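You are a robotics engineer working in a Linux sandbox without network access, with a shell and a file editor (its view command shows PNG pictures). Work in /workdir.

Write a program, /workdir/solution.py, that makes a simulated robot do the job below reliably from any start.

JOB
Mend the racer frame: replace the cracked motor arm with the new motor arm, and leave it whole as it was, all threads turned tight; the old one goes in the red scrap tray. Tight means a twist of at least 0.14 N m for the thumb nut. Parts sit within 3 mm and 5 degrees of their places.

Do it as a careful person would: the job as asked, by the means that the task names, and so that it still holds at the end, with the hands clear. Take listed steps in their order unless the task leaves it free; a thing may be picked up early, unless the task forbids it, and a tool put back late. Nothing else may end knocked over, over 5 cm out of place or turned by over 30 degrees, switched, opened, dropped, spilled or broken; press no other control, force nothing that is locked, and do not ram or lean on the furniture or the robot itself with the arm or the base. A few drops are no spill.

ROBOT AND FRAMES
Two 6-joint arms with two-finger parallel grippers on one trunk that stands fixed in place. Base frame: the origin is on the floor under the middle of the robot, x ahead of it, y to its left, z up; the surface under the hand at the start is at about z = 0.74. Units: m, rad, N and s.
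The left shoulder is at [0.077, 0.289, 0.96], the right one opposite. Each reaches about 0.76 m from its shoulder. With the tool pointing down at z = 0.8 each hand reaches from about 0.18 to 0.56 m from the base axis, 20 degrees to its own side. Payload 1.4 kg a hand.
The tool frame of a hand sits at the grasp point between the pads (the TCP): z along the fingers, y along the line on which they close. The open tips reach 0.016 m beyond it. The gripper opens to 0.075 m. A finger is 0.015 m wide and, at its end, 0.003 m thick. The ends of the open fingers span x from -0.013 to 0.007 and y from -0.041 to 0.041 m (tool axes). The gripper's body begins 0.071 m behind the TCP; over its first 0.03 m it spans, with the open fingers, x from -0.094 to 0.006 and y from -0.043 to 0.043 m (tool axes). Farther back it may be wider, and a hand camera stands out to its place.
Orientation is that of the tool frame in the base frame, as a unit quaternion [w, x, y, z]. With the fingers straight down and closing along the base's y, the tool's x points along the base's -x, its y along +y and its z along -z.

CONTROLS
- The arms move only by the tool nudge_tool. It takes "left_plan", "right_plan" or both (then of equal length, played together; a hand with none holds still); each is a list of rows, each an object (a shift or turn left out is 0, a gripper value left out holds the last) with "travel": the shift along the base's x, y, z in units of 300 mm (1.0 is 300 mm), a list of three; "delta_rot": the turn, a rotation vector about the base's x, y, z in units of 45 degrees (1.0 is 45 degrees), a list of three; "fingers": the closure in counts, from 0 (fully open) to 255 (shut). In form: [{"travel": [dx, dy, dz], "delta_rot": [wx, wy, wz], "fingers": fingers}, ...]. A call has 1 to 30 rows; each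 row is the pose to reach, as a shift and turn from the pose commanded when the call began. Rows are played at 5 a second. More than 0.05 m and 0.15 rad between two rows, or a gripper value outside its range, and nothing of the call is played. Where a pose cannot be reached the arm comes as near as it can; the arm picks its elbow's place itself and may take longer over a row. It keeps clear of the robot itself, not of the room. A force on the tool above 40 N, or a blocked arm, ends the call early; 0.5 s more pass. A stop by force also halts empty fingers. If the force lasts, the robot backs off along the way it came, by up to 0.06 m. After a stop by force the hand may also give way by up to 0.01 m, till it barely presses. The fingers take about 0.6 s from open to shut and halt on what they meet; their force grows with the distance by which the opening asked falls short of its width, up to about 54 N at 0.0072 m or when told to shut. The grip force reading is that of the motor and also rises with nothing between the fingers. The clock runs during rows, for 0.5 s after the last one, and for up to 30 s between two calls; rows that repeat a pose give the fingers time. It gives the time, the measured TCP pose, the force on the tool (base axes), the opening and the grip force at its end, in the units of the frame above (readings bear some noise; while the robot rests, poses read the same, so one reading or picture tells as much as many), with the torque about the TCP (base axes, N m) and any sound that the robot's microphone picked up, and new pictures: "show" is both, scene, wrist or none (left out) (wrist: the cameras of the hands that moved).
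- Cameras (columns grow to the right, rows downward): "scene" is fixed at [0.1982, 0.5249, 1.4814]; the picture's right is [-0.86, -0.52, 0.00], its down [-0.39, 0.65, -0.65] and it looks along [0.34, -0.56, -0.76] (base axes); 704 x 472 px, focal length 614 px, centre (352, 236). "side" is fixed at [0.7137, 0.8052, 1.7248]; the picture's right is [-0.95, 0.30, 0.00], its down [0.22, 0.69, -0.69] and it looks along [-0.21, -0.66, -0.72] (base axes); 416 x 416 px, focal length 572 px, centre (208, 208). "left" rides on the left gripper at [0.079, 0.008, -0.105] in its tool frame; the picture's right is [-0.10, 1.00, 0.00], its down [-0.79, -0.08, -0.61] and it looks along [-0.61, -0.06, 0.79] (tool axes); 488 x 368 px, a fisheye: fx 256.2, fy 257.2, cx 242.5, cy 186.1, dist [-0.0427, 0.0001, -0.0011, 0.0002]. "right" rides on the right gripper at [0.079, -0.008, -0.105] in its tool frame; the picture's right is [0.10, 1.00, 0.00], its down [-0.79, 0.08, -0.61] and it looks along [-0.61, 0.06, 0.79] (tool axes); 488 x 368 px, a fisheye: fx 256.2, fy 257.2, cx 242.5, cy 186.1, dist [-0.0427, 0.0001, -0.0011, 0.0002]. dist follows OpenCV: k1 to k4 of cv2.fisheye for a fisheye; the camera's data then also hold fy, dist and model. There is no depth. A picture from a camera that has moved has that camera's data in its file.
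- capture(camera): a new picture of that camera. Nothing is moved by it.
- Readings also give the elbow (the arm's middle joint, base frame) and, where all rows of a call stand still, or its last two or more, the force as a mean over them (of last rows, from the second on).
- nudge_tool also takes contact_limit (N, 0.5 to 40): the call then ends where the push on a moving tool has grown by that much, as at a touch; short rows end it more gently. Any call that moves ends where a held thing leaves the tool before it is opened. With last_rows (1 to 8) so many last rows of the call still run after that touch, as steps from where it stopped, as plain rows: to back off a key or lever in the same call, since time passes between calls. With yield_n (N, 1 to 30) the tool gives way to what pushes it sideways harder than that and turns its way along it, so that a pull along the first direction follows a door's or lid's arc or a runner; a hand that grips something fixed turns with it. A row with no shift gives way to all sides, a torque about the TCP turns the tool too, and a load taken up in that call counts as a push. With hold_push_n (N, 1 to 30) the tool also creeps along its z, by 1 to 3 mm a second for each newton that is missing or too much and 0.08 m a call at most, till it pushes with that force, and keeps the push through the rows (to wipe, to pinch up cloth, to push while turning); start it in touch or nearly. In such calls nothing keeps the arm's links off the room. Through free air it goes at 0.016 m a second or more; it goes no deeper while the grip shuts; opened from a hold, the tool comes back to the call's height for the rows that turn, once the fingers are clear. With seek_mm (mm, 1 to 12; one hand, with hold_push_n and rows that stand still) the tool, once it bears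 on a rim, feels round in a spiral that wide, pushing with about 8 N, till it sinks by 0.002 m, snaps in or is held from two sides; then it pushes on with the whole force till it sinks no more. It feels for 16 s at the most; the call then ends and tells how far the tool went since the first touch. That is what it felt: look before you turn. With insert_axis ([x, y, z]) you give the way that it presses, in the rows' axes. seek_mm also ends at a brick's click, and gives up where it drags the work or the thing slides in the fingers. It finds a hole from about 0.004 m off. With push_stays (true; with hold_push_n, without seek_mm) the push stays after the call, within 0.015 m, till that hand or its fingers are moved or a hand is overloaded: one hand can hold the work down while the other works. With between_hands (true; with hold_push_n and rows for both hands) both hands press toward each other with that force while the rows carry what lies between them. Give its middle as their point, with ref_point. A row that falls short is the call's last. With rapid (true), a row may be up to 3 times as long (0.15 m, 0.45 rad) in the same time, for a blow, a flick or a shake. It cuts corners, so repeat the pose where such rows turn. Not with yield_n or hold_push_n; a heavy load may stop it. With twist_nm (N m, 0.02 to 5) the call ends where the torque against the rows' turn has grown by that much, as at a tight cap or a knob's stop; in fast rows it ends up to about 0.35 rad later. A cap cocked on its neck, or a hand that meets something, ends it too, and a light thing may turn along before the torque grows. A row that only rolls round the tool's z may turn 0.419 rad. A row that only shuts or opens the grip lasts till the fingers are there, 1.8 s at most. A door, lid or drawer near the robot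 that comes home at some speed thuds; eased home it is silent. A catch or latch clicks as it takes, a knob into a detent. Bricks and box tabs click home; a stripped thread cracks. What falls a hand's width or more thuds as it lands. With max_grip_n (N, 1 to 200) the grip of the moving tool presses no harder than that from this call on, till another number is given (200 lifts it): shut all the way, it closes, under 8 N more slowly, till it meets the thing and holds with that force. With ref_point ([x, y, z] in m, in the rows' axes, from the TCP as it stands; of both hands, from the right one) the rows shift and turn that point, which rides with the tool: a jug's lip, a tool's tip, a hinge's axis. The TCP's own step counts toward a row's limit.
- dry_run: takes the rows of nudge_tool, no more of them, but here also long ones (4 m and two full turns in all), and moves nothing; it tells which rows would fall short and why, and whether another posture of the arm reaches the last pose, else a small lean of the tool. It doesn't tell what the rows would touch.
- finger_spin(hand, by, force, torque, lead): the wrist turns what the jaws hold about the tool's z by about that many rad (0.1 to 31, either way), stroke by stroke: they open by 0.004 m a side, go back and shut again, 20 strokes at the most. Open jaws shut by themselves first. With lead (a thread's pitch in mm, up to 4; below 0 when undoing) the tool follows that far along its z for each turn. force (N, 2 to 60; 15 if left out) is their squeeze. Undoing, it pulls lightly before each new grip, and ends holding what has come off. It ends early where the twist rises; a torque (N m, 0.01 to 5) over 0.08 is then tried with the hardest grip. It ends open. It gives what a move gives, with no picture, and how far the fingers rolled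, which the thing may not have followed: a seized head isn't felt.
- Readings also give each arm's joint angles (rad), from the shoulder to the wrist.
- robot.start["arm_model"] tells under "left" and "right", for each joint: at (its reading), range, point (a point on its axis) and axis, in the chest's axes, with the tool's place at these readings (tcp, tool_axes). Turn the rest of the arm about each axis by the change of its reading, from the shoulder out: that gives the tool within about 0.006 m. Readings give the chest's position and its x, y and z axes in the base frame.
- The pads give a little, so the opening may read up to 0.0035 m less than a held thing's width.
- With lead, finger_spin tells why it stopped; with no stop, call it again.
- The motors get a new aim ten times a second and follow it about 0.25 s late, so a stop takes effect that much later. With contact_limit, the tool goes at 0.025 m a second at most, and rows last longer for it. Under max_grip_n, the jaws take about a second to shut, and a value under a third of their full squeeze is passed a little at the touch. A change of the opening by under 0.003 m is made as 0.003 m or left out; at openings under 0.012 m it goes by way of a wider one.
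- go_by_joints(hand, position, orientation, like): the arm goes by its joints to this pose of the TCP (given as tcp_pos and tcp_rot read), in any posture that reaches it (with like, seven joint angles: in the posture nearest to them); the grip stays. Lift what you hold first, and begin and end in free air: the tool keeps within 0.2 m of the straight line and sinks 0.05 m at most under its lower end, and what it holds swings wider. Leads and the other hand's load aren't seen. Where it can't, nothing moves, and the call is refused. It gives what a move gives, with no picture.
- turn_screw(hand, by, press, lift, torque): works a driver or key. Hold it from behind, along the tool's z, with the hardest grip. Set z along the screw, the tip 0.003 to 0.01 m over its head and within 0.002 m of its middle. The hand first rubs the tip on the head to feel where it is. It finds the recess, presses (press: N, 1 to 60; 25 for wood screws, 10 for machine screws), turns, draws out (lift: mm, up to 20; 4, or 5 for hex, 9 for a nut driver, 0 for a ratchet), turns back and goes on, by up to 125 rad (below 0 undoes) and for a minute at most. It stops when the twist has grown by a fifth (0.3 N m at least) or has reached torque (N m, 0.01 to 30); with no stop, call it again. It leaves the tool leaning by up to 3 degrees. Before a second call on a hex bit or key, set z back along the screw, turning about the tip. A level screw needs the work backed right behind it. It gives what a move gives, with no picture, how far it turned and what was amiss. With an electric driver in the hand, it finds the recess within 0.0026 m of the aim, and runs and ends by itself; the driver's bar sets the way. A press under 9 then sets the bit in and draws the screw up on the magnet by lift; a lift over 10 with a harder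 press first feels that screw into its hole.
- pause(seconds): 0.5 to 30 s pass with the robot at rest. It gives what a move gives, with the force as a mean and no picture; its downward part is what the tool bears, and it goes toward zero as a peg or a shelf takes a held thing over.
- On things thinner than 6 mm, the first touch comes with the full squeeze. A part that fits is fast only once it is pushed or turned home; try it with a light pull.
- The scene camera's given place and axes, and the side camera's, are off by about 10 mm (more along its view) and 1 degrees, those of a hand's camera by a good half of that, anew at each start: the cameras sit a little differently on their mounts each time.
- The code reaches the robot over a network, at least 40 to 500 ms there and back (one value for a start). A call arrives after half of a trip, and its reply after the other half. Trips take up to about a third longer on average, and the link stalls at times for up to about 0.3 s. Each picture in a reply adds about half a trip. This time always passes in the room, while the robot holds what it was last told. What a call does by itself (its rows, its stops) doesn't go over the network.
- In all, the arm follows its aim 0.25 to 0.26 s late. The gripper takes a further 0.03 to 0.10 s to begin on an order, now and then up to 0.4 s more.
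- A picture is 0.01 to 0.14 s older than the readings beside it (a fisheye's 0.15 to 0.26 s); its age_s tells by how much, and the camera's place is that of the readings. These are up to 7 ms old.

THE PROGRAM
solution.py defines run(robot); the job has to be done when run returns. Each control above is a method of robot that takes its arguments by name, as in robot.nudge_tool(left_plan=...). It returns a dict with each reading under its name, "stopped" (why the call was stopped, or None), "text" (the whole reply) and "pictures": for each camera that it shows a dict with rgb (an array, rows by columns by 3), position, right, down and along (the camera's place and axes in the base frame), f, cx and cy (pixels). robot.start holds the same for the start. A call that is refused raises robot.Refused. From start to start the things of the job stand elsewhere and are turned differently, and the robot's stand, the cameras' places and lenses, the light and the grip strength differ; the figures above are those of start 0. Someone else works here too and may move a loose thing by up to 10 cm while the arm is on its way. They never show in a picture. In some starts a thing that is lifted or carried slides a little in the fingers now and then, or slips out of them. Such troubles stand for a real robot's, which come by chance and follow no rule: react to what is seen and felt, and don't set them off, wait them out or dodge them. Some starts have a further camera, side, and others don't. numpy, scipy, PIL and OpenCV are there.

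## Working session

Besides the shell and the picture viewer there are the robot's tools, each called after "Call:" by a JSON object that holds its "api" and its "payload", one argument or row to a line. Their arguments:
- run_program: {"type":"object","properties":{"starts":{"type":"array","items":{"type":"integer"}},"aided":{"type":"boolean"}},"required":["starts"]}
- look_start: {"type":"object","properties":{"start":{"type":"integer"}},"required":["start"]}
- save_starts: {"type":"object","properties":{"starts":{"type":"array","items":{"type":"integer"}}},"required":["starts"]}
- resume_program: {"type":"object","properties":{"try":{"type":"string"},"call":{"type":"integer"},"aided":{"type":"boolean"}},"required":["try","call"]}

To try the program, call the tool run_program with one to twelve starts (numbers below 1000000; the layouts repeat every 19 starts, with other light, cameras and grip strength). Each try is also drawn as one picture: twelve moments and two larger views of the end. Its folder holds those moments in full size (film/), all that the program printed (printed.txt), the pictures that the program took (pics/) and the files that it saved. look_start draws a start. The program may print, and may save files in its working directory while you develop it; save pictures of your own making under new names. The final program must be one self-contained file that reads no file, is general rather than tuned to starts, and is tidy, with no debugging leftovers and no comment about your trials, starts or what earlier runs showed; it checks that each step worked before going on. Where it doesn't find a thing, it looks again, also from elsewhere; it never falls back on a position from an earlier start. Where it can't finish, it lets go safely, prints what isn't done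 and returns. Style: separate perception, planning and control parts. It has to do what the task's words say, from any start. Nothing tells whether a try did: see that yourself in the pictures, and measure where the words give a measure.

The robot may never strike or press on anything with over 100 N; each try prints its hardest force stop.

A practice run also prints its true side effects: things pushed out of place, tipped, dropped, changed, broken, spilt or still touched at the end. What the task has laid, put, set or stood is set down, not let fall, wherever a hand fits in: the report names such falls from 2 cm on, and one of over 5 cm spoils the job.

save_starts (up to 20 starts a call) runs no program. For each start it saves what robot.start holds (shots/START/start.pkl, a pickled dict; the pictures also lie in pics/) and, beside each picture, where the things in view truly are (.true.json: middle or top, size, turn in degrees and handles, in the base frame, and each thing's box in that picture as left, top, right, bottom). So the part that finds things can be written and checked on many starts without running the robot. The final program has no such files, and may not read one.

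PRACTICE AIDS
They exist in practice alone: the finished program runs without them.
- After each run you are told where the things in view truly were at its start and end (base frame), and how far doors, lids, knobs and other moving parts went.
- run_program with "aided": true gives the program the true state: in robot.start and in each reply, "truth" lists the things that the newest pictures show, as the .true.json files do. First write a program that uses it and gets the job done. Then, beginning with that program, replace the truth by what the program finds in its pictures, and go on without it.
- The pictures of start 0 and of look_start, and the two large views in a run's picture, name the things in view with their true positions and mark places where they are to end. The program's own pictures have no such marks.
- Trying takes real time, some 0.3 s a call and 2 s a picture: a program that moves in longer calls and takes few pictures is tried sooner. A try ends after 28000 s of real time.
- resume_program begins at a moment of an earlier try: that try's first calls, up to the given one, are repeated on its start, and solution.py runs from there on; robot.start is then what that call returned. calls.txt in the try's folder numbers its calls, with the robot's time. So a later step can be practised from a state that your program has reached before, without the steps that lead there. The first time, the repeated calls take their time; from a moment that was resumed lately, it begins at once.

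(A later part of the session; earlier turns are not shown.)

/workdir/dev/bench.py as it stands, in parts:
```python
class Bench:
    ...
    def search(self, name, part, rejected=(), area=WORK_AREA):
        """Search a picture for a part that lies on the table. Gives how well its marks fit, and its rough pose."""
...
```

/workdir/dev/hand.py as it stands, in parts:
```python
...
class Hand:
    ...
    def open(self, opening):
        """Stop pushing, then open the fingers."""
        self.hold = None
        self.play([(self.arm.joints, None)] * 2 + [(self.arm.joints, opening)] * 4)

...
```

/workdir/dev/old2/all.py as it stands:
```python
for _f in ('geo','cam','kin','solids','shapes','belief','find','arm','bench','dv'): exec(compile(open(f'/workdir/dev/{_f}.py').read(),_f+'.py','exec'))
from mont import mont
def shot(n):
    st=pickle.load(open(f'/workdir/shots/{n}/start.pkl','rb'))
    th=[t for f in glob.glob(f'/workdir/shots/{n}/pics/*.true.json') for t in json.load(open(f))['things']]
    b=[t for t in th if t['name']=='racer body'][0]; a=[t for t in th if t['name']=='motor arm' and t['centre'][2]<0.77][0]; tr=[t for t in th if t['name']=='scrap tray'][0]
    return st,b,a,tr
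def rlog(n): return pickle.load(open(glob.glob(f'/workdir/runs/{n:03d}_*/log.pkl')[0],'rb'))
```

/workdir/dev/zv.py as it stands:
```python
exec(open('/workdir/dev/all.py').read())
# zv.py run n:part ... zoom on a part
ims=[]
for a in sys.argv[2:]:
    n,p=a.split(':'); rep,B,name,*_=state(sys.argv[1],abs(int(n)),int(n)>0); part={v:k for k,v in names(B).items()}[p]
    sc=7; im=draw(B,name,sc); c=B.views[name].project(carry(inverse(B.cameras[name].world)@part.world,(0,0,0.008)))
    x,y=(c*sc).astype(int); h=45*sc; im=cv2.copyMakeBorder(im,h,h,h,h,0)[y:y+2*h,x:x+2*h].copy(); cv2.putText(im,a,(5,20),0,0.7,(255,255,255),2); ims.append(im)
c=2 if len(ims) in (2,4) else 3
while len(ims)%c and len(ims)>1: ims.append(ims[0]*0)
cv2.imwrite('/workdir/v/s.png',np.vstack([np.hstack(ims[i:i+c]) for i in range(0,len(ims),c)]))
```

```bash
cd /workdir/runs/015_start3; ls step*; grep -n "" dbg.txt | awk -F'[][]' '$2>=186 && $2<=215' | cut -c1-230 | head -70
```

```text
step0044.pkl
step0108.pkl
step0129.pkl
step0146.pkl
step0166.pkl
step0190.pkl
step0294.pkl
step0379.pkl
step0475.pkl
step0570.pkl
271:[186] ok  tip [487.3 152.9  39.4  -0.8] w29.1 F[ 2.1  0.2 -0.1] plate 84/93 plate 84/93 racer 480/574 (new 95/118) held [ 0.3 -0.2 31.3 -0.2  0.1] | clamp true [479 150  40] y-91 t0 err [8.2 3.1 1.3]
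272:[187] ok  tip [487.3 153.   38.2  -0.8] w29.1 F[-0.8 -0.3  1.6] plate 81/87 plate 83/88 racer 483/569 (new 98/121) held [ 0.3 -0.1 30.1 -0.2  0. ] | clamp true [479 150  39] y-91 t0 err [8.2 3.2 1.1]
273:[188] ok  tip [487.4 153.   38.1  -0.8] w29.1 F[-1.6  0.   2.6] plate 81/90 plate 82/90 racer 478/571 (new 98/121) held [ 0.3 -0.2 30.  -0.2  0. ] | clamp true [479 150  39] y-91 t0 err [8.3 3.3 1. ]
275:[188] -- let_go
276:[190] ok  tip [485.3 153.8  65.2  -0.9] w48.1 F[ 0.7 -0.9  0.5] racer 764/861 (plate 166/171 new 91/118) | clamp true [479 150  39] y-91 t0 err [ 8.4  3.2 -0. ]
277:[190] ==== STEP 7 screwing a thumb nut on
278:[190] -- rest
280:[190] -- start_on_thread
282:[190] -- rest
283:[190] -- close_in
284:[191] ok  tip [422.3 315.1  81.5   9.4] w39.0 F[-0.3 -0.4 -0.1] racer 720/862 (plate 148/185 new 67/72) n0 70/86 | thumb true [419 304   8] y-133 t0 err [7.5 7.9 0. ]
285:[192] ok  tip [424.1 315.9  24.3   9.8] w39.0 F[-0.7  0.   0.2] racer 381/504 (plate 89/117 new 12/17) n0 81/82 | thumb true [419 304   8] y-133 t0 err [7.4 8.7 0. ]
286:[193] ok  tip [424.8 313.9  25.2   9.7] w39.0 F[0.4 0.2 0.2] racer 396/501 (plate 84/108 new 15/20) n0 77/80 | thumb true [419 304   8] y-133 t0 err [7.4 8.8 0. ]
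287:[194] ok  tip [424.5 313.7   5.9   9.6] w39.0 F[-0.2  1.   2.9] racer 361/461 (plate 77/100 new 9/10) n0 73/77 | thumb true [419 304   8] y-133 t0 err [7.4 9.1 0. ]
288:[195] ok  tip [424.6 313.7   5.7   9.6] w39.0 F[-2.9  0.6  2.7] racer 373/465 (plate 85/102 new 8/10) n0 76/77 | thumb true [419 304   8] y-133 t0 err [7.3 9.1 0. ]
289:[196] ok  tip [424.7 313.7   5.5   9.5] w39.0 F[-2.2  0.2  5. ] racer 372/459 (plate 82/103 new 9/10) n0 73/77 | thumb true [419 304   8] y-133 t0 err [7.3 9.1 0. ]
290:[197] ok  tip [424.8 313.6   5.4   9.8] w39.0 F[-1.4  0.3  5. ] racer 383/457 (plate 91/103 new 7/9) n0 74/77 | thumb true [419 304   8] y-133 t0 err [7.1 8.9 0. ]
291:[198] ok  tip [424.9 313.7   5.2   9.8] w39.0 F[-2.1  0.5  4.3] racer 384/455 (plate 90/103 new 8/9) n0 76/77 | thumb true [419 304   8] y-133 t0 err [7.  8.9 0. ]
292:[199] ok  tip [425.  313.6   5.1   9.8] w39.0 F[-0.6 -0.8  3.9] racer 379/451 (plate 83/103 new 8/9) n0 76/77 | thumb true [419 304   8] y-133 t0 err [7.  8.8 0. ]
293:[200] ok  tip [425.1 313.5   4.8   9.8] w39.0 F[-2.3 -0.1  3.8] racer 381/449 (plate 85/103 new 7/9) n0 76/77 | thumb true [419 304   8] y-133 t0 err [6.9 8.7 0. ]
294:[201] -- take_hold
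295:[201] ok  tip [426.2 314.1   4.6   9.8] w20.8 F[-1.2 -0.2  4.1] n0 50/50 n0 50/50 racer 382/452 (plate 82/103 new 7/9) held [-63.1 158.1   0.2 -89.3   0.6] | thumb true [419 305   8] y-133 t0 err [7.  8.9 0.2]
296:[202] ok  tip [423.8 313.6  15.8   9.7] w20.8 F[-0.1  0.1 -0.9] n0 49/50 n0 48/49 racer 428/494 (plate 88/108 new 10/15) held [-65.7 157.6  11.5 -89.3   1.3] | thumb true [417 305  20] y-132 t0 err [ 6.5  8.4 -0.5]
297:[202] -- offer
298:[203] ok  tip [438.4 151.7  82.4  84.8] w20.8 F[-1.1  0.9 -1. ] n0 50/50 n0 49/49 racer 723/912 (plate 126/196 new 51/63) held [-48.5  -3.3  77.9 -14.5   0.8] | thumb true [431 145  87] y-57 t1 err [ 7.4  6.4 -1.1]
299:[204] ok  tip [431.  154.3  50.6  84.7] w20.8 F[ 0.8 -0.6 -0.4] n0 48/48 n0 48/48 racer 655/755 (plate 118/155 new 50/60) held [-56.4  -0.1  46.2 -14.5   0.8] | thumb true [424 148  56] y-57 t1 err [ 7.1  6.  -1.8]
300:[205] ok  tip [436.3 152.4  45.   85.1] w20.8 F[-0.9 -0.2  0.5] n0 50/50 n0 49/49 racer 620/716 (plate 113/160 new 50/64) held [-51.2  -1.5  40.7 -14.4   0.2] | thumb true [428 146  50] y-57 t1 err [ 8.4  6.1 -1.3]
301:[206] ok  tip [436.  152.6  44.7  85.2] w20.8 F[ 2.  -0.3 -0.4] n0 50/50 n0 50/50 racer 625/711 (plate 111/160 new 55/64) held [-51.7  -0.9  40.3 -14.3   0.1] | thumb true [428 147  50] y-57 t1 err [ 8.1  5.4 -1.7]
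302:[207] ok  tip [435.5 152.8  44.4  85.2] w20.8 F[ 1.4 -0.3 -0.6] n0 49/50 n0 48/50 racer 630/712 (plate 115/161 new 57/65) held [-52.3  -0.6  40.1 -14.3   0.1] | thumb true [427 147  50] y-57 t1 err [ 8.6  5.5 -1.9]
303:[208] ok  tip [436.4 152.4  43.4  85.4] w20.8 F[-1.7  1.5  1. ] n0 50/50 n0 50/50 racer 605/697 (plate 111/157 new 53/64) held [-51.4  -0.8  39.2 -14.2   0.2] | thumb true [428 147  49] y-57 t1 err [ 8.5  5.1 -1.8]
304:[209] ok  tip [436.6 152.6  43.   85.4] w20.8 F[-0.6  0.1  0. ] n0 48/49 n0 50/50 racer 605/697 (plate 114/157 new 53/63) held [-51.3  -0.7  38.8 -14.2   0.4] | thumb true [428 147  49] y-57 t1 err [ 8.6  5.2 -2.2]
305:[210] ok  tip [437.5 153.9  42.1  85.8] w20.8 F[-2.   0.5  2.5] n0 49/49 n0 49/49 racer 601/702 (plate 107/156 new 57/73) held [-50.5   0.6  38.  -13.8   0.4] | thumb true [429 148  48] y-56 t1 err [ 8.5  5.5 -2. ]
306:[211] ok  tip [437.5 153.8  42.1  85.7] w20.8 F[-1.8  0.5  4. ] n0 49/49 n0 49/49 racer 596/704 (plate 104/156 new 59/74) held [-50.5   0.6  38.  -13.9   0.4] | thumb true [429 148  48] y-56 t1 err [ 8.6  5.4 -2. ]
307:[212] ok  tip [437.5 153.8  42.1  85.6] w20.8 F[-1.3  1.   4.9] n0 49/49 n0 49/49 racer 594/705 (plate 105/156 new 57/74) held [-50.4   0.5  38.  -13.9   0.4] | thumb true [429 148  48] y-56 t1 err [ 8.6  5.3 -2. ]
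308:[213] ok  tip [437.6 153.6  42.   85.7] w20.8 F[0.  0.  5.1] n0 50/50 n0 50/50 racer 594/703 (plate 106/156 new 57/74) held [-50.4   0.4  38.  -13.9   0.5] | thumb true [429 148  48] y-56 t1 err [ 8.6  5.1 -2. ]
309:[214] ok  tip [437.6 153.5  42.   85.4] w20.8 F[-1.2  0.6  5.5] n0 49/50 n0 49/50 racer 590/709 (plate 105/155 new 57/74) held [-50.4   0.3  38.  -14.1   0.3] | thumb true [429 148  48] y-57 t1 err [ 8.7  5.  -2. ]
311:[214] -- offer
312:[215] ok  tip [435.2 154.3  50.   85.2] w20.8 F[-0.2  0.2  0.3] n0 50/50 n0 50/50 racer 674/784 (plate 109/171 new 55/67) held [-52.9   1.   46.1 -14.2   0.6] | thumb true [427 149  55] y-57 t1 err [ 8.3  4.6 -0.9]
```

```bash
cd /workdir/runs/015_start3; grep -n "tighten\|run_down\|STEP\|SETB\|offer" dbg.txt | cut -c1-150; echo; sed -n '/-- tighten/,/STEP 8/p' dbg.txt | cut -c1-150 | head -90
```

```text
1:[0] ==== STEP 0 finding the racer and its cracked arm
10:[0] ==== STEP 1 taking a thumb nut off
75:[44] ==== STEP 2 taking a thumb nut off
161:[108] ==== STEP 3 taking the clamp plate off
193:[129] ==== STEP 4 putting the cracked arm in the scrap tray
220:[146] ==== STEP 5 fitting the new arm
232:[154] -- offer
243:    offer -> [0.2 1.3]
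246:[166] ==== STEP 6 putting the clamp plate back
260:[175] -- offer
274:    offer -> [0.5 1. ]
277:[190] ==== STEP 7 screwing a thumb nut on
297:[202] -- offer
310:    offer -> [ 1.6 -1. ]
311:[214] -- offer
322:    offer -> [ 1.6 -1.1]
323:[224] -- offer
341:    offer -> [ 1.7 -1. ]
342:[241] -- offer
364:    offer -> [ 1.9 -1. ]
365:[262] -- offer
386:    offer -> [ 1.7 -1.1]
387:[282] -- offer
400:    offer -> [ 1.2 -0.5]
401:[294] SETBACK the thumb nut does not take to its thread
402:[294] ==== STEP 7 screwing a thumb nut on
405:[294] -- offer
418:    offer -> [ 2.  -1.1]
419:[306] -- offer
435:    offer -> [ 2. -1.]
436:[321] -- offer
448:    offer -> [ 0.8 -0.4]
454:[338] -- run_down
489:[364] -- tighten
503:[379] ==== STEP 8 screwing a thumb nut on
519:[387] -- offer
532:    offer -> [ 1.5 -0.7]
533:[399] -- offer
553:    offer -> [ 1.9 -1. ]
554:[418] -- offer
578:    offer -> [ 1.7 -0.9]
579:[441] -- offer
590:    offer -> [ 1.9 -0.9]
591:[451] -- offer
605:    offer -> [1.4 0.2]
606:[464] -- offer
618:    offer -> [ 1.9 -0.9]
619:[475] SETBACK the thumb nut does not take to its thread
620:[475] ==== STEP 8 screwing a thumb nut on
623:[475] -- offer
645:    offer -> [ 2.1 -1. ]
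646:[496] -- offer
666:    offer -> [ 2.3 -1.2]
667:[515] -- offer
683:    offer -> [ 2.3 -1.3]
684:[530] -- offer
696:    offer -> [ 1.2 -0.3]
697:[541] -- offer
707:    offer -> [ 0.4 -0.2]
710:[552] -- offer
729:    offer -> [ 2.1 -1. ]
730:[570] SETBACK the thumb nut does not take to its thread
731:[570] ==== STEP 8 screwing a thumb nut on
734:[570] -- offer
746:    offer -> [ 1.6 -0.7]
747:[581] -- offer
762:    offer -> [ 0.4 -0.1]
765:[597] -- offer
781:    offer -> [ 2.2 -0.1]
782:[612] -- offer
794:    offer -> [ 1.7 -0.2]
795:[623] -- offer
817:    offer -> [ 2.4 -1.5]
818:[644] -- offer
839:    offer -> [ 1.3 -0.5]
840:[664] SETBACK the thumb nut does not take to its thread

[364] -- tighten
[366]     T [-0.02, 0.11, 0.04] F [0.4, -0.6, 1.4] w20.3 g44
[367]     T [-0.01, 0.15, 0.04] F [2.1, -0.2, 0.5] w20.3 g44
[368]     T [0.04, 0.09, 0.03] F [1.1, -0.6, 1.5] w20.3 g43
[369]     T [0.03, 0.12, 0.05] F [-0.4, 1.0, 0.3] w20.3 g44
[370]     T [0.12, 0.16, 0.06] F [1.1, 0.6, -0.2] w20.3 g44
[371]     T [0.16, 0.21, 0.08] F [2.1, -1.0, 0.0] w20.3 g43
[372]     T [0.12, 0.21, 0.09] F [1.2, 0.8, -0.5] w20.3 g44
[373]     T [0.11, 0.14, 0.06] F [1.5, -0.6, 0.2] w20.3 g44
[374]     T [0.03, 0.14, 0.14] F [1.4, -1.2, 0.2] w20.3 g43
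[375]     T [0.1, 0.04, 0.21] F [1.5, -1.6, 0.3] w20.3 g43
[376]     T [0.05, 0.0, 0.29] F [-0.2, -0.9, -0.4] w20.3 g44
[377]     T [0.04, -0.07, 0.31] F [-1.2, -1.1, -0.2] w20.8 g46
[379] ok  tip [434.7 154.5  59.1 -51.6] w38.7 F[-0.3  0.8 -0.7] racer 800/919 (n0 79/94 plate 127/142 new 87/98) h 0.45 | thumb true [428 151  41] y-1
[379] ==== STEP 8 screwing a thumb nut on
```

```bash
cd /workdir/dev; ls ../runs/015_start3/snaps | head -12 | tr '\n' ' '; python3 zv.py 015_start3 4:n0 200:n0 202:n0 213:n0 363:n0 398:n1
```

```text
0002.pkl 0003.pkl 0004.pkl 0005.pkl 0006.pkl 0008.pkl 0009.pkl 0011.pkl 0013.pkl 0015.pkl 0017.pkl 0019.pkl Traceback (most recent call last):
  File "/workdir/dev/zv.py", line 5, in <module>
    n,p=a.split(':'); rep,B,name,*_=state(sys.argv[1],abs(int(n)),int(n)>0); part={v:k for k,v in names(B).items()}[p]
                                    ~~~~~^^^^^^^^^^^^^^^^^^^^^^^^^^^^^^^^^^
  File "<string>", line 18, in state
FileNotFoundError: [Errno 2] No such file or directory: '/workdir/runs/015_start3/snaps/0363.pkl'
```

View /workdir/v/s.png

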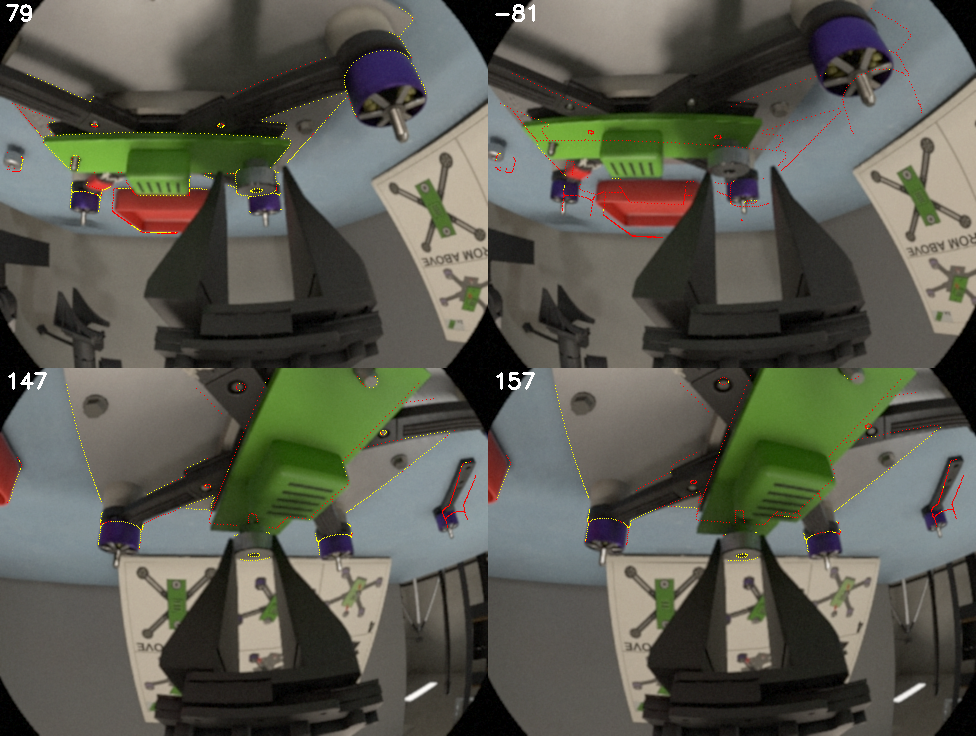

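```bash
cd /workdir/dev; python3 zv.py 015_start3 4:n0 200:n0 202:n0 213:n0 364:n0 398:n1
```

```text
(no output)
```

View /workdir/v/s.png

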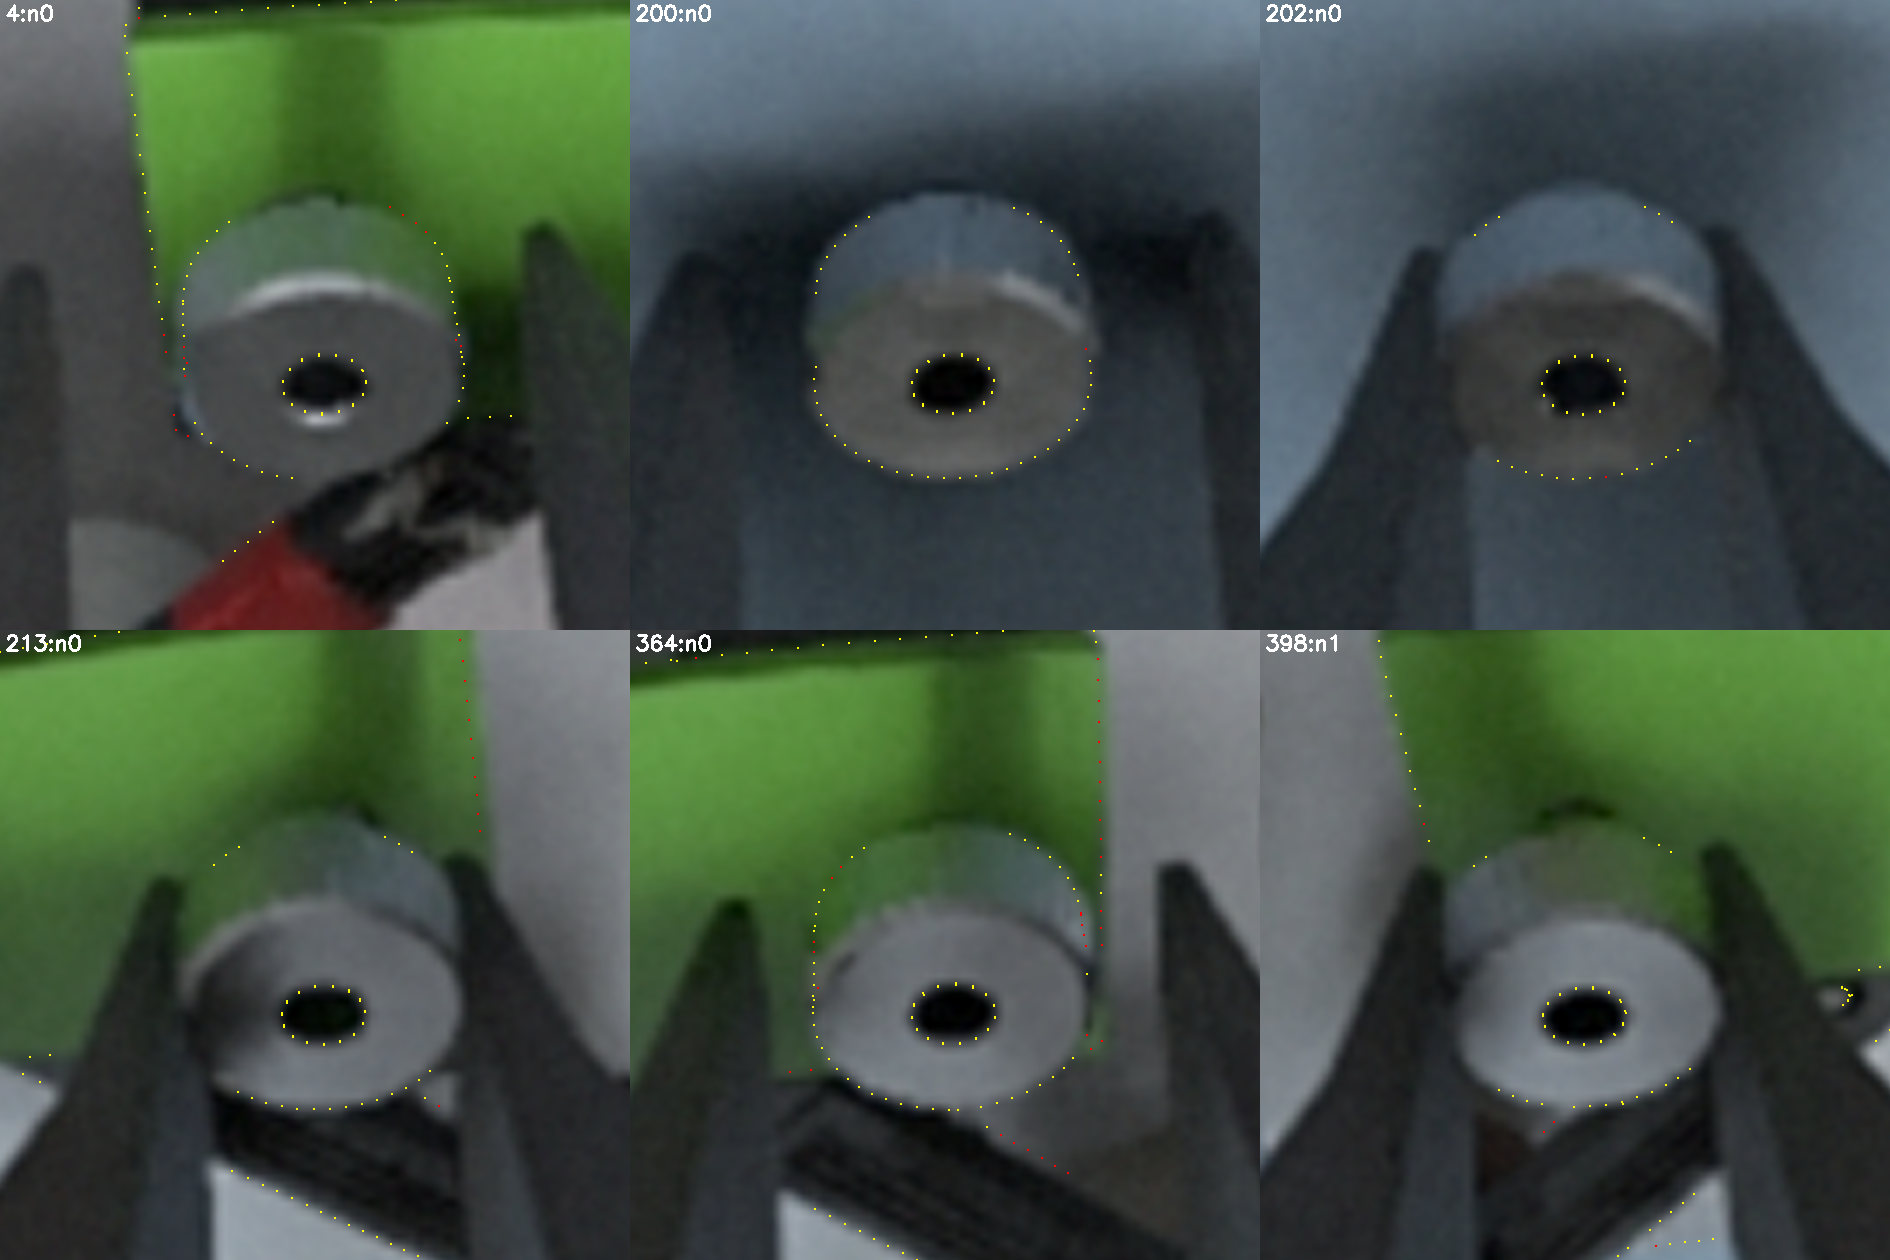

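```bash
cd /workdir/dev; cat > t46.py <<'E'
import sys,re,numpy as np
for run in sys.argv[1:]:
    print(run); tot=None; out=[]
    for l in open('/workdir/runs/%s/dbg.txt'%run):
        if 'STEP' in l:
            if out: print('  ',' '.join(out))
            out=[]; tot=None; cnt=0
            if 'STEP 3' in l: break
        m=re.search(r'turns (\S+)',l)
        if m: cnt=float(m.group(1))
        m=re.search(r'^\[(\d+)\].*thumb true \[\s*(\d+)\s+(\d+)\s+(\d+)\] y(-?\d+) t(\d+)',l)
        if m:
            y=int(m.group(5))
            if tot is None: tot=0; last=y; shown=None
            d=(y-last+150)%360-150; tot+=d; last=y
            h=re.search(r' h (\S+)',l)
            if cnt!=shown and cnt>5: out.append('[%s] %.2f/%.2f z%s h%s'%(m.group(1),cnt,tot/360,m.group(4),h.group(1) if h else '-')); shown=cnt
        if 'racer lift' in l: out.append('L'+l.split()[3])
        if 'draw_out' in l: out.append('DRAW')
    if out: print('  ',' '.join(out))
E
python3 t46.py 015_start3 015_start7 015_start20 015_start23; grep -n "offer\|SETB\|STEP 7" ../runs/015_start23/dbg.txt | tail -8; tail -25 ../runs/015_start23/dbg.txt | cut -c1-220
```

```text
015_start3
   [30] 5.18/5.16 z46 h5.34 [32] 5.65/5.63 z46 h5.70 [34] 6.15/6.13 z48 h- DRAW L0.1 L-0.1 L0.0
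   [92] 5.18/5.18 z46 h5.59 [94] 5.65/5.65 z47 h5.92 [99] 6.15/6.14 z52 h- DRAW L-0.8 L-0.0
015_start7
   [36] 5.18/5.17 z46 h5.28 [42] 5.65/5.64 z46 h5.77 [44] 6.14/6.12 z47 h- DRAW L-1.2 L-0.8 L-0.5 L-0.1
   [130] 5.65/3.26 z45 h5.65 [135] 5.90/3.51 z46 h- DRAW L0.4 L-0.1 L-0.3 Linf [144] 6.15/3.76 z46 h- DRAW L-1.1 L-0.7 L0.5 Linf [154] 6.40/4.01 z46 h- DRAW L-0.8 L-0.4 L1.2
015_start20
   [29] 5.18/5.17 z46 h5.28 [31] 5.65/5.63 z46 h5.67 [33] 6.15/6.13 z47 h- DRAW L-0.6 L-0.2 L-0.2
   [77] 5.18/5.17 z46 h5.52 [79] 5.65/5.64 z47 h5.84 [81] 6.15/6.14 z47 h- DRAW L0.6 L0.2
015_start23
   [26] 5.18/5.16 z46 h5.30 [28] 5.65/5.63 z46 h5.71 [30] 6.15/6.13 z48 h- DRAW L-1.5 L-1.3 L-0.6
   [73] 5.27/5.27 z46 h5.76 [75] 5.65/5.64 z47 h6.10 [76] 6.04/6.03 z47 h- DRAW L-0.2
290:    offer -> [ 1.7 -1.1]
291:[189] -- offer
310:    offer -> [ 0.4 -0.3]
313:[209] -- offer
326:    offer -> [ 1.5 -0.6]
327:[221] -- offer
342:    offer -> [ 2.4 -1.3]
343:[235] -- offer
[234] ok  tip [480.5 145.7  41.9  85.2] w20.5 F[-3.   4.   5.4] n0 47/48 n0 47/48 racer 544/651 (plate 98/159 new 57/60) held [-52.1   2.2  37.7   5.7   0.4] | thumb true [477 149  47] y-47 t1 err [ 3.7 -1.4 -1.3]
[235] ok  tip [480.6 145.7  42.   85.2] w20.5 F[-1.9  3.   5.7] n0 47/49 n0 49/50 racer 532/642 (plate 91/149 new 60/63) held [-51.9   2.4  37.7   5.7   0.5] | thumb true [478 149  47] y-47 t1 err [ 2.9 -1.2 -1.3]
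    offer -> [ 2.4 -1.3]
[235] -- offer
[236] ok  tip [480.5 145.4  43.9  85.5] w20.5 F[ 0.5  0.2 -0.2] n0 49/50 n0 49/50 racer 446/656 (plate 76/153 new 45/63) held [-52.1   2.   39.5   6.    0.8] | thumb true [478 149  50] y-47 t1 err [ 2.8 -1.5 -2.5]
[237] ok  tip [478.6 144.5  46.4  85.5] w20.5 F[0.1 0.2 0.5] n0 49/49 n0 49/49 racer 549/691 (plate 94/170 new 59/64) held [-54.1   1.1  42.    6.    0.4] | thumb true [476 148  51] y-47 t0 err [ 2.9 -1.3 -1. ]
[238] ok  tip [479.8 143.9  47.2  85.6] w20.5 F[-1.8  0.4  0.4] n0 50/50 n0 50/50 racer 576/698 (plate 101/173 new 63/64) held [-52.8   0.5  42.8   6.    0.1] | thumb true [477 147  52] y-47 t0 err [ 3.2 -0.9 -1.2]
[239] ok  tip [480.1 143.7  47.3  85.6] w20.5 F[-1.4  0.6  0.5] n0 48/49 n0 48/49 racer 574/689 (plate 96/161 new 64/66) held [-52.5   0.4  42.8   6.    0.1] | thumb true [477 147  52] y-47 t0 err [ 3.4 -1.  -1.2]
[240] ok  tip [482.1 143.   48.2  85.6] w20.5 F[-0.9  0.2  0. ] n0 49/49 n0 49/49 racer 593/703 (plate 103/160 new 59/65) held [-50.5  -0.2  43.7   6.    0.2] | thumb true [479 146  53] y-47 t1 err [ 3.4 -0.7 -1.3]
[241] ok  tip [482.2 142.9  48.2  85.6] w20.5 F[-0.6 -0.8  0.6] n0 48/49 n0 48/49 racer 607/706 (plate 105/160 new 60/65) held [-50.5  -0.3  43.6   5.9   0.2] | thumb true [479 146  53] y-47 t1 err [ 3.5 -0.7 -1.4]
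[242] ok  tip [482.1 142.9  48.1  85.6] w20.5 F[-1.7  0.3  0. ] n0 48/49 n0 49/49 racer 601/701 (plate 109/160 new 58/64) held [-50.5  -0.2  43.5   5.9   0.2] | thumb true [479 146  53] y-47 t1 err [ 3.4 -0.6 -1.5]
[243] ok  tip [482.  142.9  47.9  85.6] w20.5 F[-0.3  0.1  0.1] n0 48/49 n0 48/49 racer 596/699 (plate 106/161 new 58/64) held [-50.6  -0.3  43.3   5.9   0.2] | thumb true [479 146  53] y-47 t1 err [ 3.3 -0.7 -1.7]
[244] ok  tip [481.6 143.   47.6  85.6] w20.5 F[1.  0.2 0.2] n0 49/49 n0 49/49 racer 596/695 (plate 111/162 new 60/65) held [-51.   -0.2  43.    5.9   0.2] | thumb true [479 146  52] y-47 t0 err [ 2.9 -0.6 -1. ]
[245] ok  tip [478.9 143.9  45.4  85.5] w20.5 F[0.5 0.1 0.4] n0 47/49 n0 48/50 racer 585/690 (plate 121/169 new 63/65) held [-53.7   0.7  40.8   5.9   0.3] | thumb true [476 147  50] y-47 t0 err [ 3.3 -0.7 -1.2]
[246] ok  tip [480.3 143.4  45.9  86. ] w20.5 F[-1.8  0.5 -0.2] n0 48/49 n0 48/49 racer 575/680 (plate 105/155 new 67/70) held [-52.4   0.2  41.3   6.4   0.1] | thumb true [477 147  51] y-46 t0 err [ 3.6 -1.2 -1.7]
[247] ok  tip [481.9 142.7  46.   85.9] w20.5 F[-0.1 -0.1  0.7] n0 47/49 n0 47/49 racer 578/685 (plate 105/156 new 60/65) held [-50.7  -0.5  41.4   6.3   0.4] | thumb true [479 146  51] y-47 t1 err [ 3.2 -0.9 -1.6]
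[248] ok  tip [482.3 142.3  45.9  85.9] w20.5 F[ 0.3 -0.3  0.6] n0 49/49 n0 49/49 racer 580/682 (plate 104/153 new 58/64) held [-50.4  -0.8  41.3   6.2   0.5] | thumb true [479 146  51] y-47 t1 err [ 3.5 -1.3 -1.7]
[249] ok  tip [481.6 142.5  44.2  85.5] w20.5 F[-1.7  0.7 -0.2] n0 49/49 n0 49/49 racer 547/656 (plate 98/150 new 61/66) held [-51.1  -0.7  39.7   5.9   0.2] | thumb true [479 146  49] y-47 t1 err [ 2.9 -1.1 -1.3]
[250] ok  tip [481.  142.6  42.8  85.5] w20.5 F[-0.3  0.8  2.3] n0 47/49 n0 46/49 racer 533/653 (plate 96/150 new 64/73) held [-51.6  -0.6  38.3   5.9   0.1] | thumb true [478 146  48] y-47 t0 err [ 3.3 -1.  -1.7]
[251] ok  tip [481.  142.7  42.8  85.5] w20.5 F[ 0.2 -0.9  3.7] n0 46/49 n0 45/49 racer 540/655 (plate 103/151 new 67/73) held [-51.6  -0.6  38.2   5.9   0.1] | thumb true [478 146  48] y-47 t0 err [ 3.4 -1.  -1.8]
[252] ok  tip [481.1 142.6  42.7  85.6] w20.5 F[0.7 0.4 5.9] n0 46/49 n0 46/49 racer 523/644 (plate 95/150 new 57/65) held [-51.5  -0.7  38.2   5.9   0.1] | thumb true [478 146  48] y-47 t0 err [ 3.4 -1.1 -1.8]
[253] ok  tip [481.1 142.5  42.6  85.6] w20.5 F[ 1.4 -0.6  6.6] n0 47/49 n0 47/49 racer 514/644 (plate 89/150 new 58/65) held [-51.5  -0.7  38.1   5.9   0.1] | thumb true [478 146  48] y-47 t0 err [ 3.4 -1.1 -1.9]
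[254] ok  tip [480.3 142.6  41.8  85.5] w20.5 F[ 1.  -0.8  7.8] n0 46/48 n0 46/48 racer 418/651 (plate 42/150 new 65/73) held [-52.2  -0.7  37.3   5.8   0.1] | thumb true [477 146  47] y-47 t0 err [ 3.6 -1.1 -1.7]
[255] BAD tip [479.4 142.8  40.8  85.6] w20.5 F[-2.8  1.7  6.3] n0 46/48 n0 46/48 !racer 284/634 (plate 7/148 new 66/73) held [-53.1  -0.5  36.3   5.9   0.2] | thumb true [476 146  46] y-47 t0 err [ 3.7 -0.9 -1.7]
    register left False
```

```bash
cd /workdir/dev; cat > t47.py <<'E'
import sys,pickle,os,numpy as np
run=sys.argv[1]
for n in range(int(sys.argv[2]),int(sys.argv[3])+1):
    f='/workdir/runs/%s/snaps/%04d.pkl'%(run,n)
    if not os.path.exists(f): continue
    T=pickle.load(open(f,'rb'))[-1]
    print(n,' | '.join('%s %s y%.0f t%.0f'%(t['name'][:5],(np.array(t['centre'])*1000-(0,0,740)).round().astype(int),t['yaw'],t.get('tilt',0)) for t in T if t['name'] in sys.argv[4:] ))
E
python3 t47.py 015_start23 230 238 'racer body' 'clamp plate' 'thumb nut'; python3 t47.py 015_start23 250 255 'racer body' 'clamp plate' 'thumb nut';  python3 t47.py 015_start7 130 157 'racer body' 'clamp plate' 'thumb nut' | cut -c1-170
```

```text
230 clamp [529 149  39] y-90 t0 | thumb [477 149  48] y-47 t1 | thumb [383 122   8] y-133 t0 | racer [530 149  23] y-90 t0
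231 clamp [529 149  39] y-90 t1 | thumb [477 149  47] y-47 t0 | thumb [383 122   8] y-133 t0 | racer [530 149  23] y-90 t0
232 clamp [529 149  39] y-90 t1 | thumb [477 149  47] y-47 t0 | thumb [383 122   8] y-133 t0 | racer [530 149  23] y-90 t0
233 clamp [529 149  40] y-90 t1 | thumb [477 149  47] y-47 t1 | thumb [383 122   8] y-133 t0 | racer [530 149  23] y-90 t1
234 clamp [529 149  40] y-90 t1 | thumb [477 149  47] y-47 t1 | thumb [383 122   8] y-133 t0 | racer [530 149  23] y-90 t1
235 clamp [529 149  40] y-90 t1 | thumb [478 149  47] y-47 t1 | thumb [383 122   8] y-133 t0 | racer [530 149  23] y-90 t1
236 clamp [529 149  39] y-89 t0 | thumb [478 149  50] y-47 t1 | thumb [383 122   8] y-133 t0 | racer [530 150  23] y-90 t0
237 clamp [529 149  39] y-89 t0 | thumb [476 148  51] y-47 t0 | thumb [383 122   8] y-133 t0 | racer [530 150  23] y-90 t0
238 clamp [529 149  39] y-89 t0 | thumb [477 147  52] y-47 t0 | thumb [383 122   8] y-133 t0 | racer [530 150  23] y-90 t0
250 clamp [529 149  39] y-89 t0 | thumb [478 146  48] y-47 t0 | thumb [383 122   8] y-133 t0 | racer [530 150  23] y-90 t0
251 clamp [529 149  39] y-89 t0 | thumb [478 146  48] y-47 t0 | thumb [383 122   8] y-133 t0 | racer [530 150  23] y-90 t0
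252 clamp [529 149  39] y-89 t0 | thumb [478 146  48] y-47 t0 | thumb [383 122   8] y-133 t0 | racer [530 150  23] y-90 t0
253 clamp [529 149  39] y-89 t0 | thumb [478 146  48] y-47 t0 | thumb [383 122   8] y-133 t0 | racer [530 150  23] y-90 t0
254 clamp [528 149  42] y-90 t4 | thumb [477 146  47] y-47 t0 | thumb [383 122   8] y-133 t0 | racer [529 150  24] y-90 t2
255 clamp [527 149  45] y-90 t8 | thumb [476 146  46] y-47 t0 | thumb [383 122   8] y-133 t0 | racer [529 149  25] y-90 t4
130 clamp [531  50  39] y-90 t0 | thumb [378   2   8] y-131 t0 | thumb [582  51  45] y125 t0 | racer [530  50  23] y-89 t0
131 clamp [531  50  39] y-90 t0 | thumb [378   2   8] y-131 t0 | thumb [582  51  45] y125 t0 | racer [530  50  23] y-89 t0
132 clamp [531  50  39] y-90 t0 | thumb [378   2   8] y-131 t0 | thumb [582  51  45] y125 t0 | racer [530  50  23] y-89 t0
133 clamp [531  50  39] y-90 t0 | thumb [378   2   8] y-131 t0 | thumb [582  51  45] y125 t0 | racer [530  50  23] y-89 t0
134 clamp [531  50  39] y-90 t0 | thumb [378   2   8] y-131 t0 | thumb [582  51  45] y125 t0 | racer [530  50  23] y-89 t0
135 clamp [530  50  40] y-90 t1 | thumb [378   2   8] y-131 t0 | thumb [581  50  46] y-146 t1 | racer [530  50  23] y-90 t1
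136 clamp [529  50  44] y-90 t3 | thumb [378   2   8] y-131 t0 | thumb [581  50  49] y-146 t1 | racer [529  49  26] y-90 t1
137 clamp [529  50  42] y-90 t3 | thumb [378   2   8] y-131 t0 | thumb [581  50  48] y-146 t1 | racer [529  50  24] y-90 t1
138 clamp [529  50  42] y-90 t3 | thumb [378   2   8] y-131 t0 | thumb [581  50  49] y-146 t1 | racer [529  50  25] y-90 t1
141 clamp [529  50  39] y-90 t0 | thumb [378   2   8] y-131 t0 | thumb [582  50  46] y-146 t0 | racer [530  50  23] y-90 t0
142 clamp [529  50  39] y-90 t0 | thumb [378   2   8] y-131 t0 | thumb [582  50  46] y-146 t0 | racer [530  50  23] y-90 t0
143 clamp [529  50  39] y-90 t0 | thumb [378   2   8] y-131 t0 | thumb [582  50  46] y-146 t0 | racer [530  50  23] y-90 t0
144 clamp [530  50  39] y-90 t0 | thumb [378   2   8] y-131 t0 | thumb [582  50  46] y-56 t0 | racer [530  50  23] y-90 t0
145 clamp [529  51  40] y-90 t1 | thumb [378   2   8] y-131 t0 | thumb [581  50  47] y-56 t0 | racer [530  50  23] y-90 t0
146 clamp [529  50  40] y-90 t1 | thumb [378   2   8] y-131 t0 | thumb [581  50  47] y-56 t0 | racer [530  50  23] y-90 t0
147 clamp [529  50  42] y-90 t2 | thumb [378   2   8] y-131 t0 | thumb [581  50  49] y-55 t0 | racer [530  50  25] y-90 t0
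150 clamp [529  50  39] y-90 t0 | thumb [378   2   8] y-131 t0 | thumb [582  50  46] y-56 t0 | racer [530  50  23] y-90 t0
151 clamp [529  50  39] y-90 t0 | thumb [378   2   8] y-131 t0 | thumb [582  50  46] y-56 t0 | racer [530  50  23] y-90 t0
152 clamp [529  50  39] y-90 t0 | thumb [378   2   8] y-131 t0 | thumb [582  50  46] y-56 t0 | racer [530  50  23] y-90 t0
153 clamp [529  50  39] y-90 t0 | thumb [378   2   8] y-131 t0 | thumb [582  50  46] y-56 t0 | racer [530  50  23] y-90 t0
154 clamp [531  50  40] y-90 t1 | thumb [378   2   8] y-131 t0 | thumb [583  50  46] y34 t1 | racer [530  50  23] y-90 t1
155 clamp [530  50  39] y-90 t0 | thumb [378   2   8] y-131 t0 | thumb [582  50  46] y35 t0 | racer [530  50  23] y-90 t0
156 clamp [530  50  40] y-90 t1 | thumb [378   2   8] y-131 t0 | thumb [581  50  47] y35 t0 | racer [530  50  23] y-90 t0
157 clamp [529  50  45] y-90 t3 | thumb [378   2   8] y-131 t0 | thumb [581  50  50] y35 t1 | racer [530  50  26] y-90 t1
```

```bash
cd /workdir/dev; cat solids.py
```

```text
# Typical look of each material: log brightness, log blue over red, log green over the other two.
LOOKS = {"table": (4.85, 0.29, 0.0), "metal": (5.0, 0.0, 0.0), "dark": (3.9, 0.0, 0.0), "black": (3.2, 0.0, 0.0),
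         "green": (4.5, -0.55, 0.8), "purple": (4.15, 0.65, -0.7), "red": (4.65, -1.2, -0.6), "shiny": (4.6, 0.0, 0.0)}
MATERIALS = list(LOOKS) + ["unknown"]
SHINY, UNKNOWN = MATERIALS.index("shiny"), MATERIALS.index("unknown")
LOOK_TABLE = np.array(list(LOOKS.values()))
LOOK_SPREAD = np.array([0.45, 0.12, 0.12])
EDGE_STEP = 2 * MM


def look_of(rgb):
    """Brightness and two hue measures, on log scales so that shade and colour cast become offsets."""
    red, green, blue = np.moveaxis(np.log(rgb + 8.0), -1, 0)
    return np.stack([np.log(rgb.mean(-1) + 8.0), blue - red, green - (red + blue) / 2], -1)


def circle(x, y, z, radius, count=None):
    """Points and tangents around a level circle."""
    count = count or max(12, round(2 * math.pi * radius / EDGE_STEP * 1.5))
    angles = np.arange(count) * 2 * math.pi / count
    spokes = np.column_stack([np.cos(angles), np.sin(angles), np.zeros(count)])
    return (x, y, z) + spokes * radius, np.cross((0, 0, 1), spokes)


class Solid:
    """A convex piece of a model, perhaps with upright holes, and sample points along its sharp edges."""

    def __init__(self, corners, material, lines=(), holes=()):
        corners = np.asarray(corners, float)
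        self.planes = np.unique(ConvexHull(corners).equations.round(9), axis=0)
        self.middle = (corners.min(0) + corners.max(0)) / 2
        self.radius = np.linalg.norm(corners - self.middle, axis=1).max()
        self.material, self.holes = MATERIALS.index(material), np.array(holes).reshape(-1, 3) * MM
        edges = [(np.empty((0, 3)), np.empty((0, 3)))]
        for start, end in lines:
            count = max(1, round(np.linalg.norm(end - start) / EDGE_STEP))
            edges.append((start + ((np.arange(count) + 0.5) / count)[:, None] * (end - start),
                          np.tile(unit(end - start), (count, 1))))
        edges += [circle(x, y, z, radius) for x, y, radius in self.holes for z in (corners[:, 2].min(), corners[:, 2].max())]
        self.points, self.tangents = map(np.vstack, zip(*edges))

    def edges(self, eye):
        return self.points, self.tangents

    def hits(self, eye, rays):
        """Which rays from the eye meet the solid, and how far they run before they do."""
        offset = self.middle - eye
        along = rays @ offset
        near = np.flatnonzero((offset @ offset - along ** 2 < self.radius ** 2) & (along > -self.radius))
        if not len(near):
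            return near, near
        rays = rays[near]
        slope = rays @ self.planes[:, :3].T + 1e-12
        crossing = -(self.planes[:, :3] @ eye + self.planes[:, 3]) / slope
        enter = np.where(slope < 0, crossing, -np.inf).max(1)
        leave = np.where(slope > 0, crossing, np.inf).min(1)
        for x, y, radius in self.holes:
            spot = eye[:2] + enter[:, None] * rays[:, :2] - (x, y)
            room = np.maximum(radius ** 2 - (spot ** 2).sum(1), 0)
            speed, drift = (rays[:, :2] ** 2).sum(1) + 1e-12, (spot * rays[:, :2]).sum(1)
            enter = enter + (room > 0) * (np.sqrt(drift ** 2 + speed * room) - drift) / speed
        met = (enter < leave) & (enter > 0)
        return near[met], enter[met]


class Block(Solid):
    """An upright box, given by its spans in millimetres and a turn about z."""

    def __init__(self, xs, ys, zs, material, yaw=0.0, holes=()):
        ring = [(xs[0], ys[0]), (xs[1], ys[0]), (xs[1], ys[1]), (xs[0], ys[1])]
        low, high = (np.array([(x, y, z) for x, y in ring]) * MM @ turn((0, 0, yaw)).T for z in zs)
        lines = [(rim[i - 1], rim[i]) for rim in (low, high) for i in range(4)] + list(zip(low, high))
        super().__init__(np.vstack([low, high]), material, () if material in ("unknown", "table") else lines, holes)


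class Drum(Solid):
    """An upright cylinder, given in millimetres."""

    def __init__(self, x, y, radius, zs, material):
        self.axis, self.rim, self.zs = np.array([x, y]) * MM, radius * MM, np.array(zs) * MM
        super().__init__(np.vstack([circle(*self.axis, z, self.rim * 1.006, 20)[0] for z in self.zs]), material)
        if self.material != UNKNOWN:
            self.points, self.tangents = map(np.vstack, zip(*[circle(*self.axis, z, self.rim) for z in self.zs]))

    def edges(self, eye):
        offset = eye[:2] - self.axis
        count = round((self.zs[1] - self.zs[0]) / EDGE_STEP * 1.5)
        if self.material == UNKNOWN or not count or np.linalg.norm(offset) < 1.5 * self.rim:
            return self.points, self.tangents
        half = math.acos(self.rim / np.linalg.norm(offset))
        heights = self.zs[0] + (np.arange(count) + 0.5) / count * (self.zs[1] - self.zs[0])
        sides = [(self.axis[0] + self.rim * math.cos(angle), self.axis[1] + self.rim * math.sin(angle), z)
                 for angle in math.atan2(offset[1], offset[0]) + np.array([-half, half]) for z in heights]
        return np.vstack([self.points, sides]), np.vstack([self.tangents, np.tile((0, 0, 1), (2 * count, 1))])


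def first_hits(shapes, frames, rays):
    """Depth and material of what each camera ray meets first, for shapes at poses in the camera's frame."""
    depth, material = np.full(len(rays), np.inf), np.full(len(rays), UNKNOWN)
    for shape, frame in zip(shapes, frames):
        eye, local = inverse(frame)[:3, 3], rays @ frame[:3, :3]
        for solid in shape:
            which, reach = solid.hits(eye, local)
            nearer = reach < depth[which]
            depth[which[nearer]], material[which[nearer]] = reach[nearer], solid.material
    return depth, material


class Outline:
    """The edges that a picture should show of the first few shapes, each with the change of look expected across it."""

    def __init__(self, view, shapes, frames, count):
        edges = [(*solid.edges(inverse(frames[number])[:3, 3]), number, solid.material)
                 for number in range(count) for solid in shapes[number]]
        self.view = view
        self.points, tangents = (np.vstack([edge[k] for edge in edges]) for k in (0, 1))
        self.owner, own = (np.concatenate([np.full(len(edge[0]), edge[k]) for edge in edges]) for k in (2, 3))
        seen = self.seen(frames)
        pixels = view.project(seen)
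        keep = np.flatnonzero(view.shows(pixels, 7) & (seen[:, 2] > 0))
        ahead = seen[keep] + 1e-4 * np.einsum("eij,ej->ei", frames[self.owner[keep], :3, :3], tangents[keep])
        normals = unit(view.project(ahead) - pixels[keep])[:, ::-1] * (1, -1)
        probes = pixels[keep] + normals * np.array([0, -0.8, 0.8, -2.2, 2.2])[:, None, None]
        depth, material = (hit.reshape(5, -1) for hit in first_hits(shapes, frames, view.rays(probes.reshape(-1, 2))))
        plain = ((depth[0] > np.linalg.norm(seen[keep], axis=1) - 0.7 * MM) & (material[1] != material[2])
                 & (material[1] == material[3]) & (material[2] == material[4])
                 & (material[1:3] == own[keep]).any(0) & (material[1:3] != UNKNOWN).all(0))
        self.points, self.owner, self.normals = self.points[keep[plain]], self.owner[keep[plain]], normals[plain]
        sides = material[1:3, plain]
        self.either_way = (sides == SHINY).any(0)
        change = LOOK_TABLE[sides[1]] - LOOK_TABLE[sides[0]]
        weights = change / LOOK_SPREAD ** 2
        self.weights = weights / (weights * change).sum(1, keepdims=True)

    def thin_out(self, most):
        step = max(1, math.ceil(len(self.points) / most))
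        for name in ("points", "owner", "normals", "either_way", "weights"):
            setattr(self, name, getattr(self, name)[::step])

    def seen(self, frames):
        frames = frames[self.owner]
        return np.einsum("eij,ej->ei", frames[:, :3, :3], self.points) + frames[:, :3, 3]

    def _rise(self, change):
        """How much of the expected change of look is there, for changes of the shape (edges, trials, 3)."""
        return np.where(self.either_way[:, None], np.linalg.norm(change / LOOK_SPREAD, axis=-1),
                        np.einsum("etc,ec->et", change, self.weights))

    def support(self, pixels):
        """How well the picture shows each edge at trial pixels of the shape (edges, trials, 2), from 0 to 1."""
        step = 1.8 * self.normals[:, None]
        change = look_of(self.view.sample(pixels + step)) - look_of(self.view.sample(pixels - step))
        return np.clip(self._rise(change) / 0.6, 0, 1) * self.view.shows(pixels)

    def match(self, frames, reach):
        """The picture's edge near each model edge, within a reach in pixels, and how clear it is."""
        pixels, rows = self.view.project(self.seen(frames)), np.arange(len(self.points))[:, None]
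        steps = np.arange(-reach - 3.5, reach + 3.6, 0.5)
        line = pixels[:, None] + steps[:, None] * self.normals[:, None]
        aside = self.normals[:, None, ::-1] * (1, -1)
        colours = sum(self.view.sample(line + shift * aside) for shift in (-0.8, 0, 0.8)) / 3
        looks = look_of(colours)
        rise = self._rise(looks[:, 6:] - looks[:, :-6])[:, 4:-4]
        score = np.sqrt(np.clip(rise, 0, 1.5)) * np.exp(-0.5 * (steps[7:-7] / (1.3 * reach)) ** 2)
        best = score.argmax(1)[:, None]
        around = colours[rows, best + 7 + np.arange(-5, 6)]
        slope = np.einsum("etc,ec->et", np.diff(around, axis=1), unit(around[:, 8] - around[:, 2]))
        slope = np.maximum(slope - 0.35 * slope.max(1, keepdims=True), 0)
        offset = steps[best[:, 0] + 7] + slope @ np.arange(-2.25, 2.3, 0.5) / (slope.sum(1) + 1e-9)
        return pixels + offset[:, None] * self.normals, ramp(rise[rows, best][:, 0], 0.15, 0.5)

    def gaps(self, frames, found):
        """Distance in pixels from each found edge to the model's, and its slope for a twist of the edge's owner."""
        seen = self.seen(frames)
        pixels = self.view.project(seen + np.vstack([np.zeros(3), np.eye(3) * 1e-6])[:, None])
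        gaps = ((pixels - found) * self.normals).sum(-1)
        slope = np.einsum("ie,eij->ej", (gaps[1:] - gaps[0]) / 1e-6, frames[self.owner, :3, :3])
        return gaps[0], np.hstack([slope, np.cross(self.points, slope)])
```

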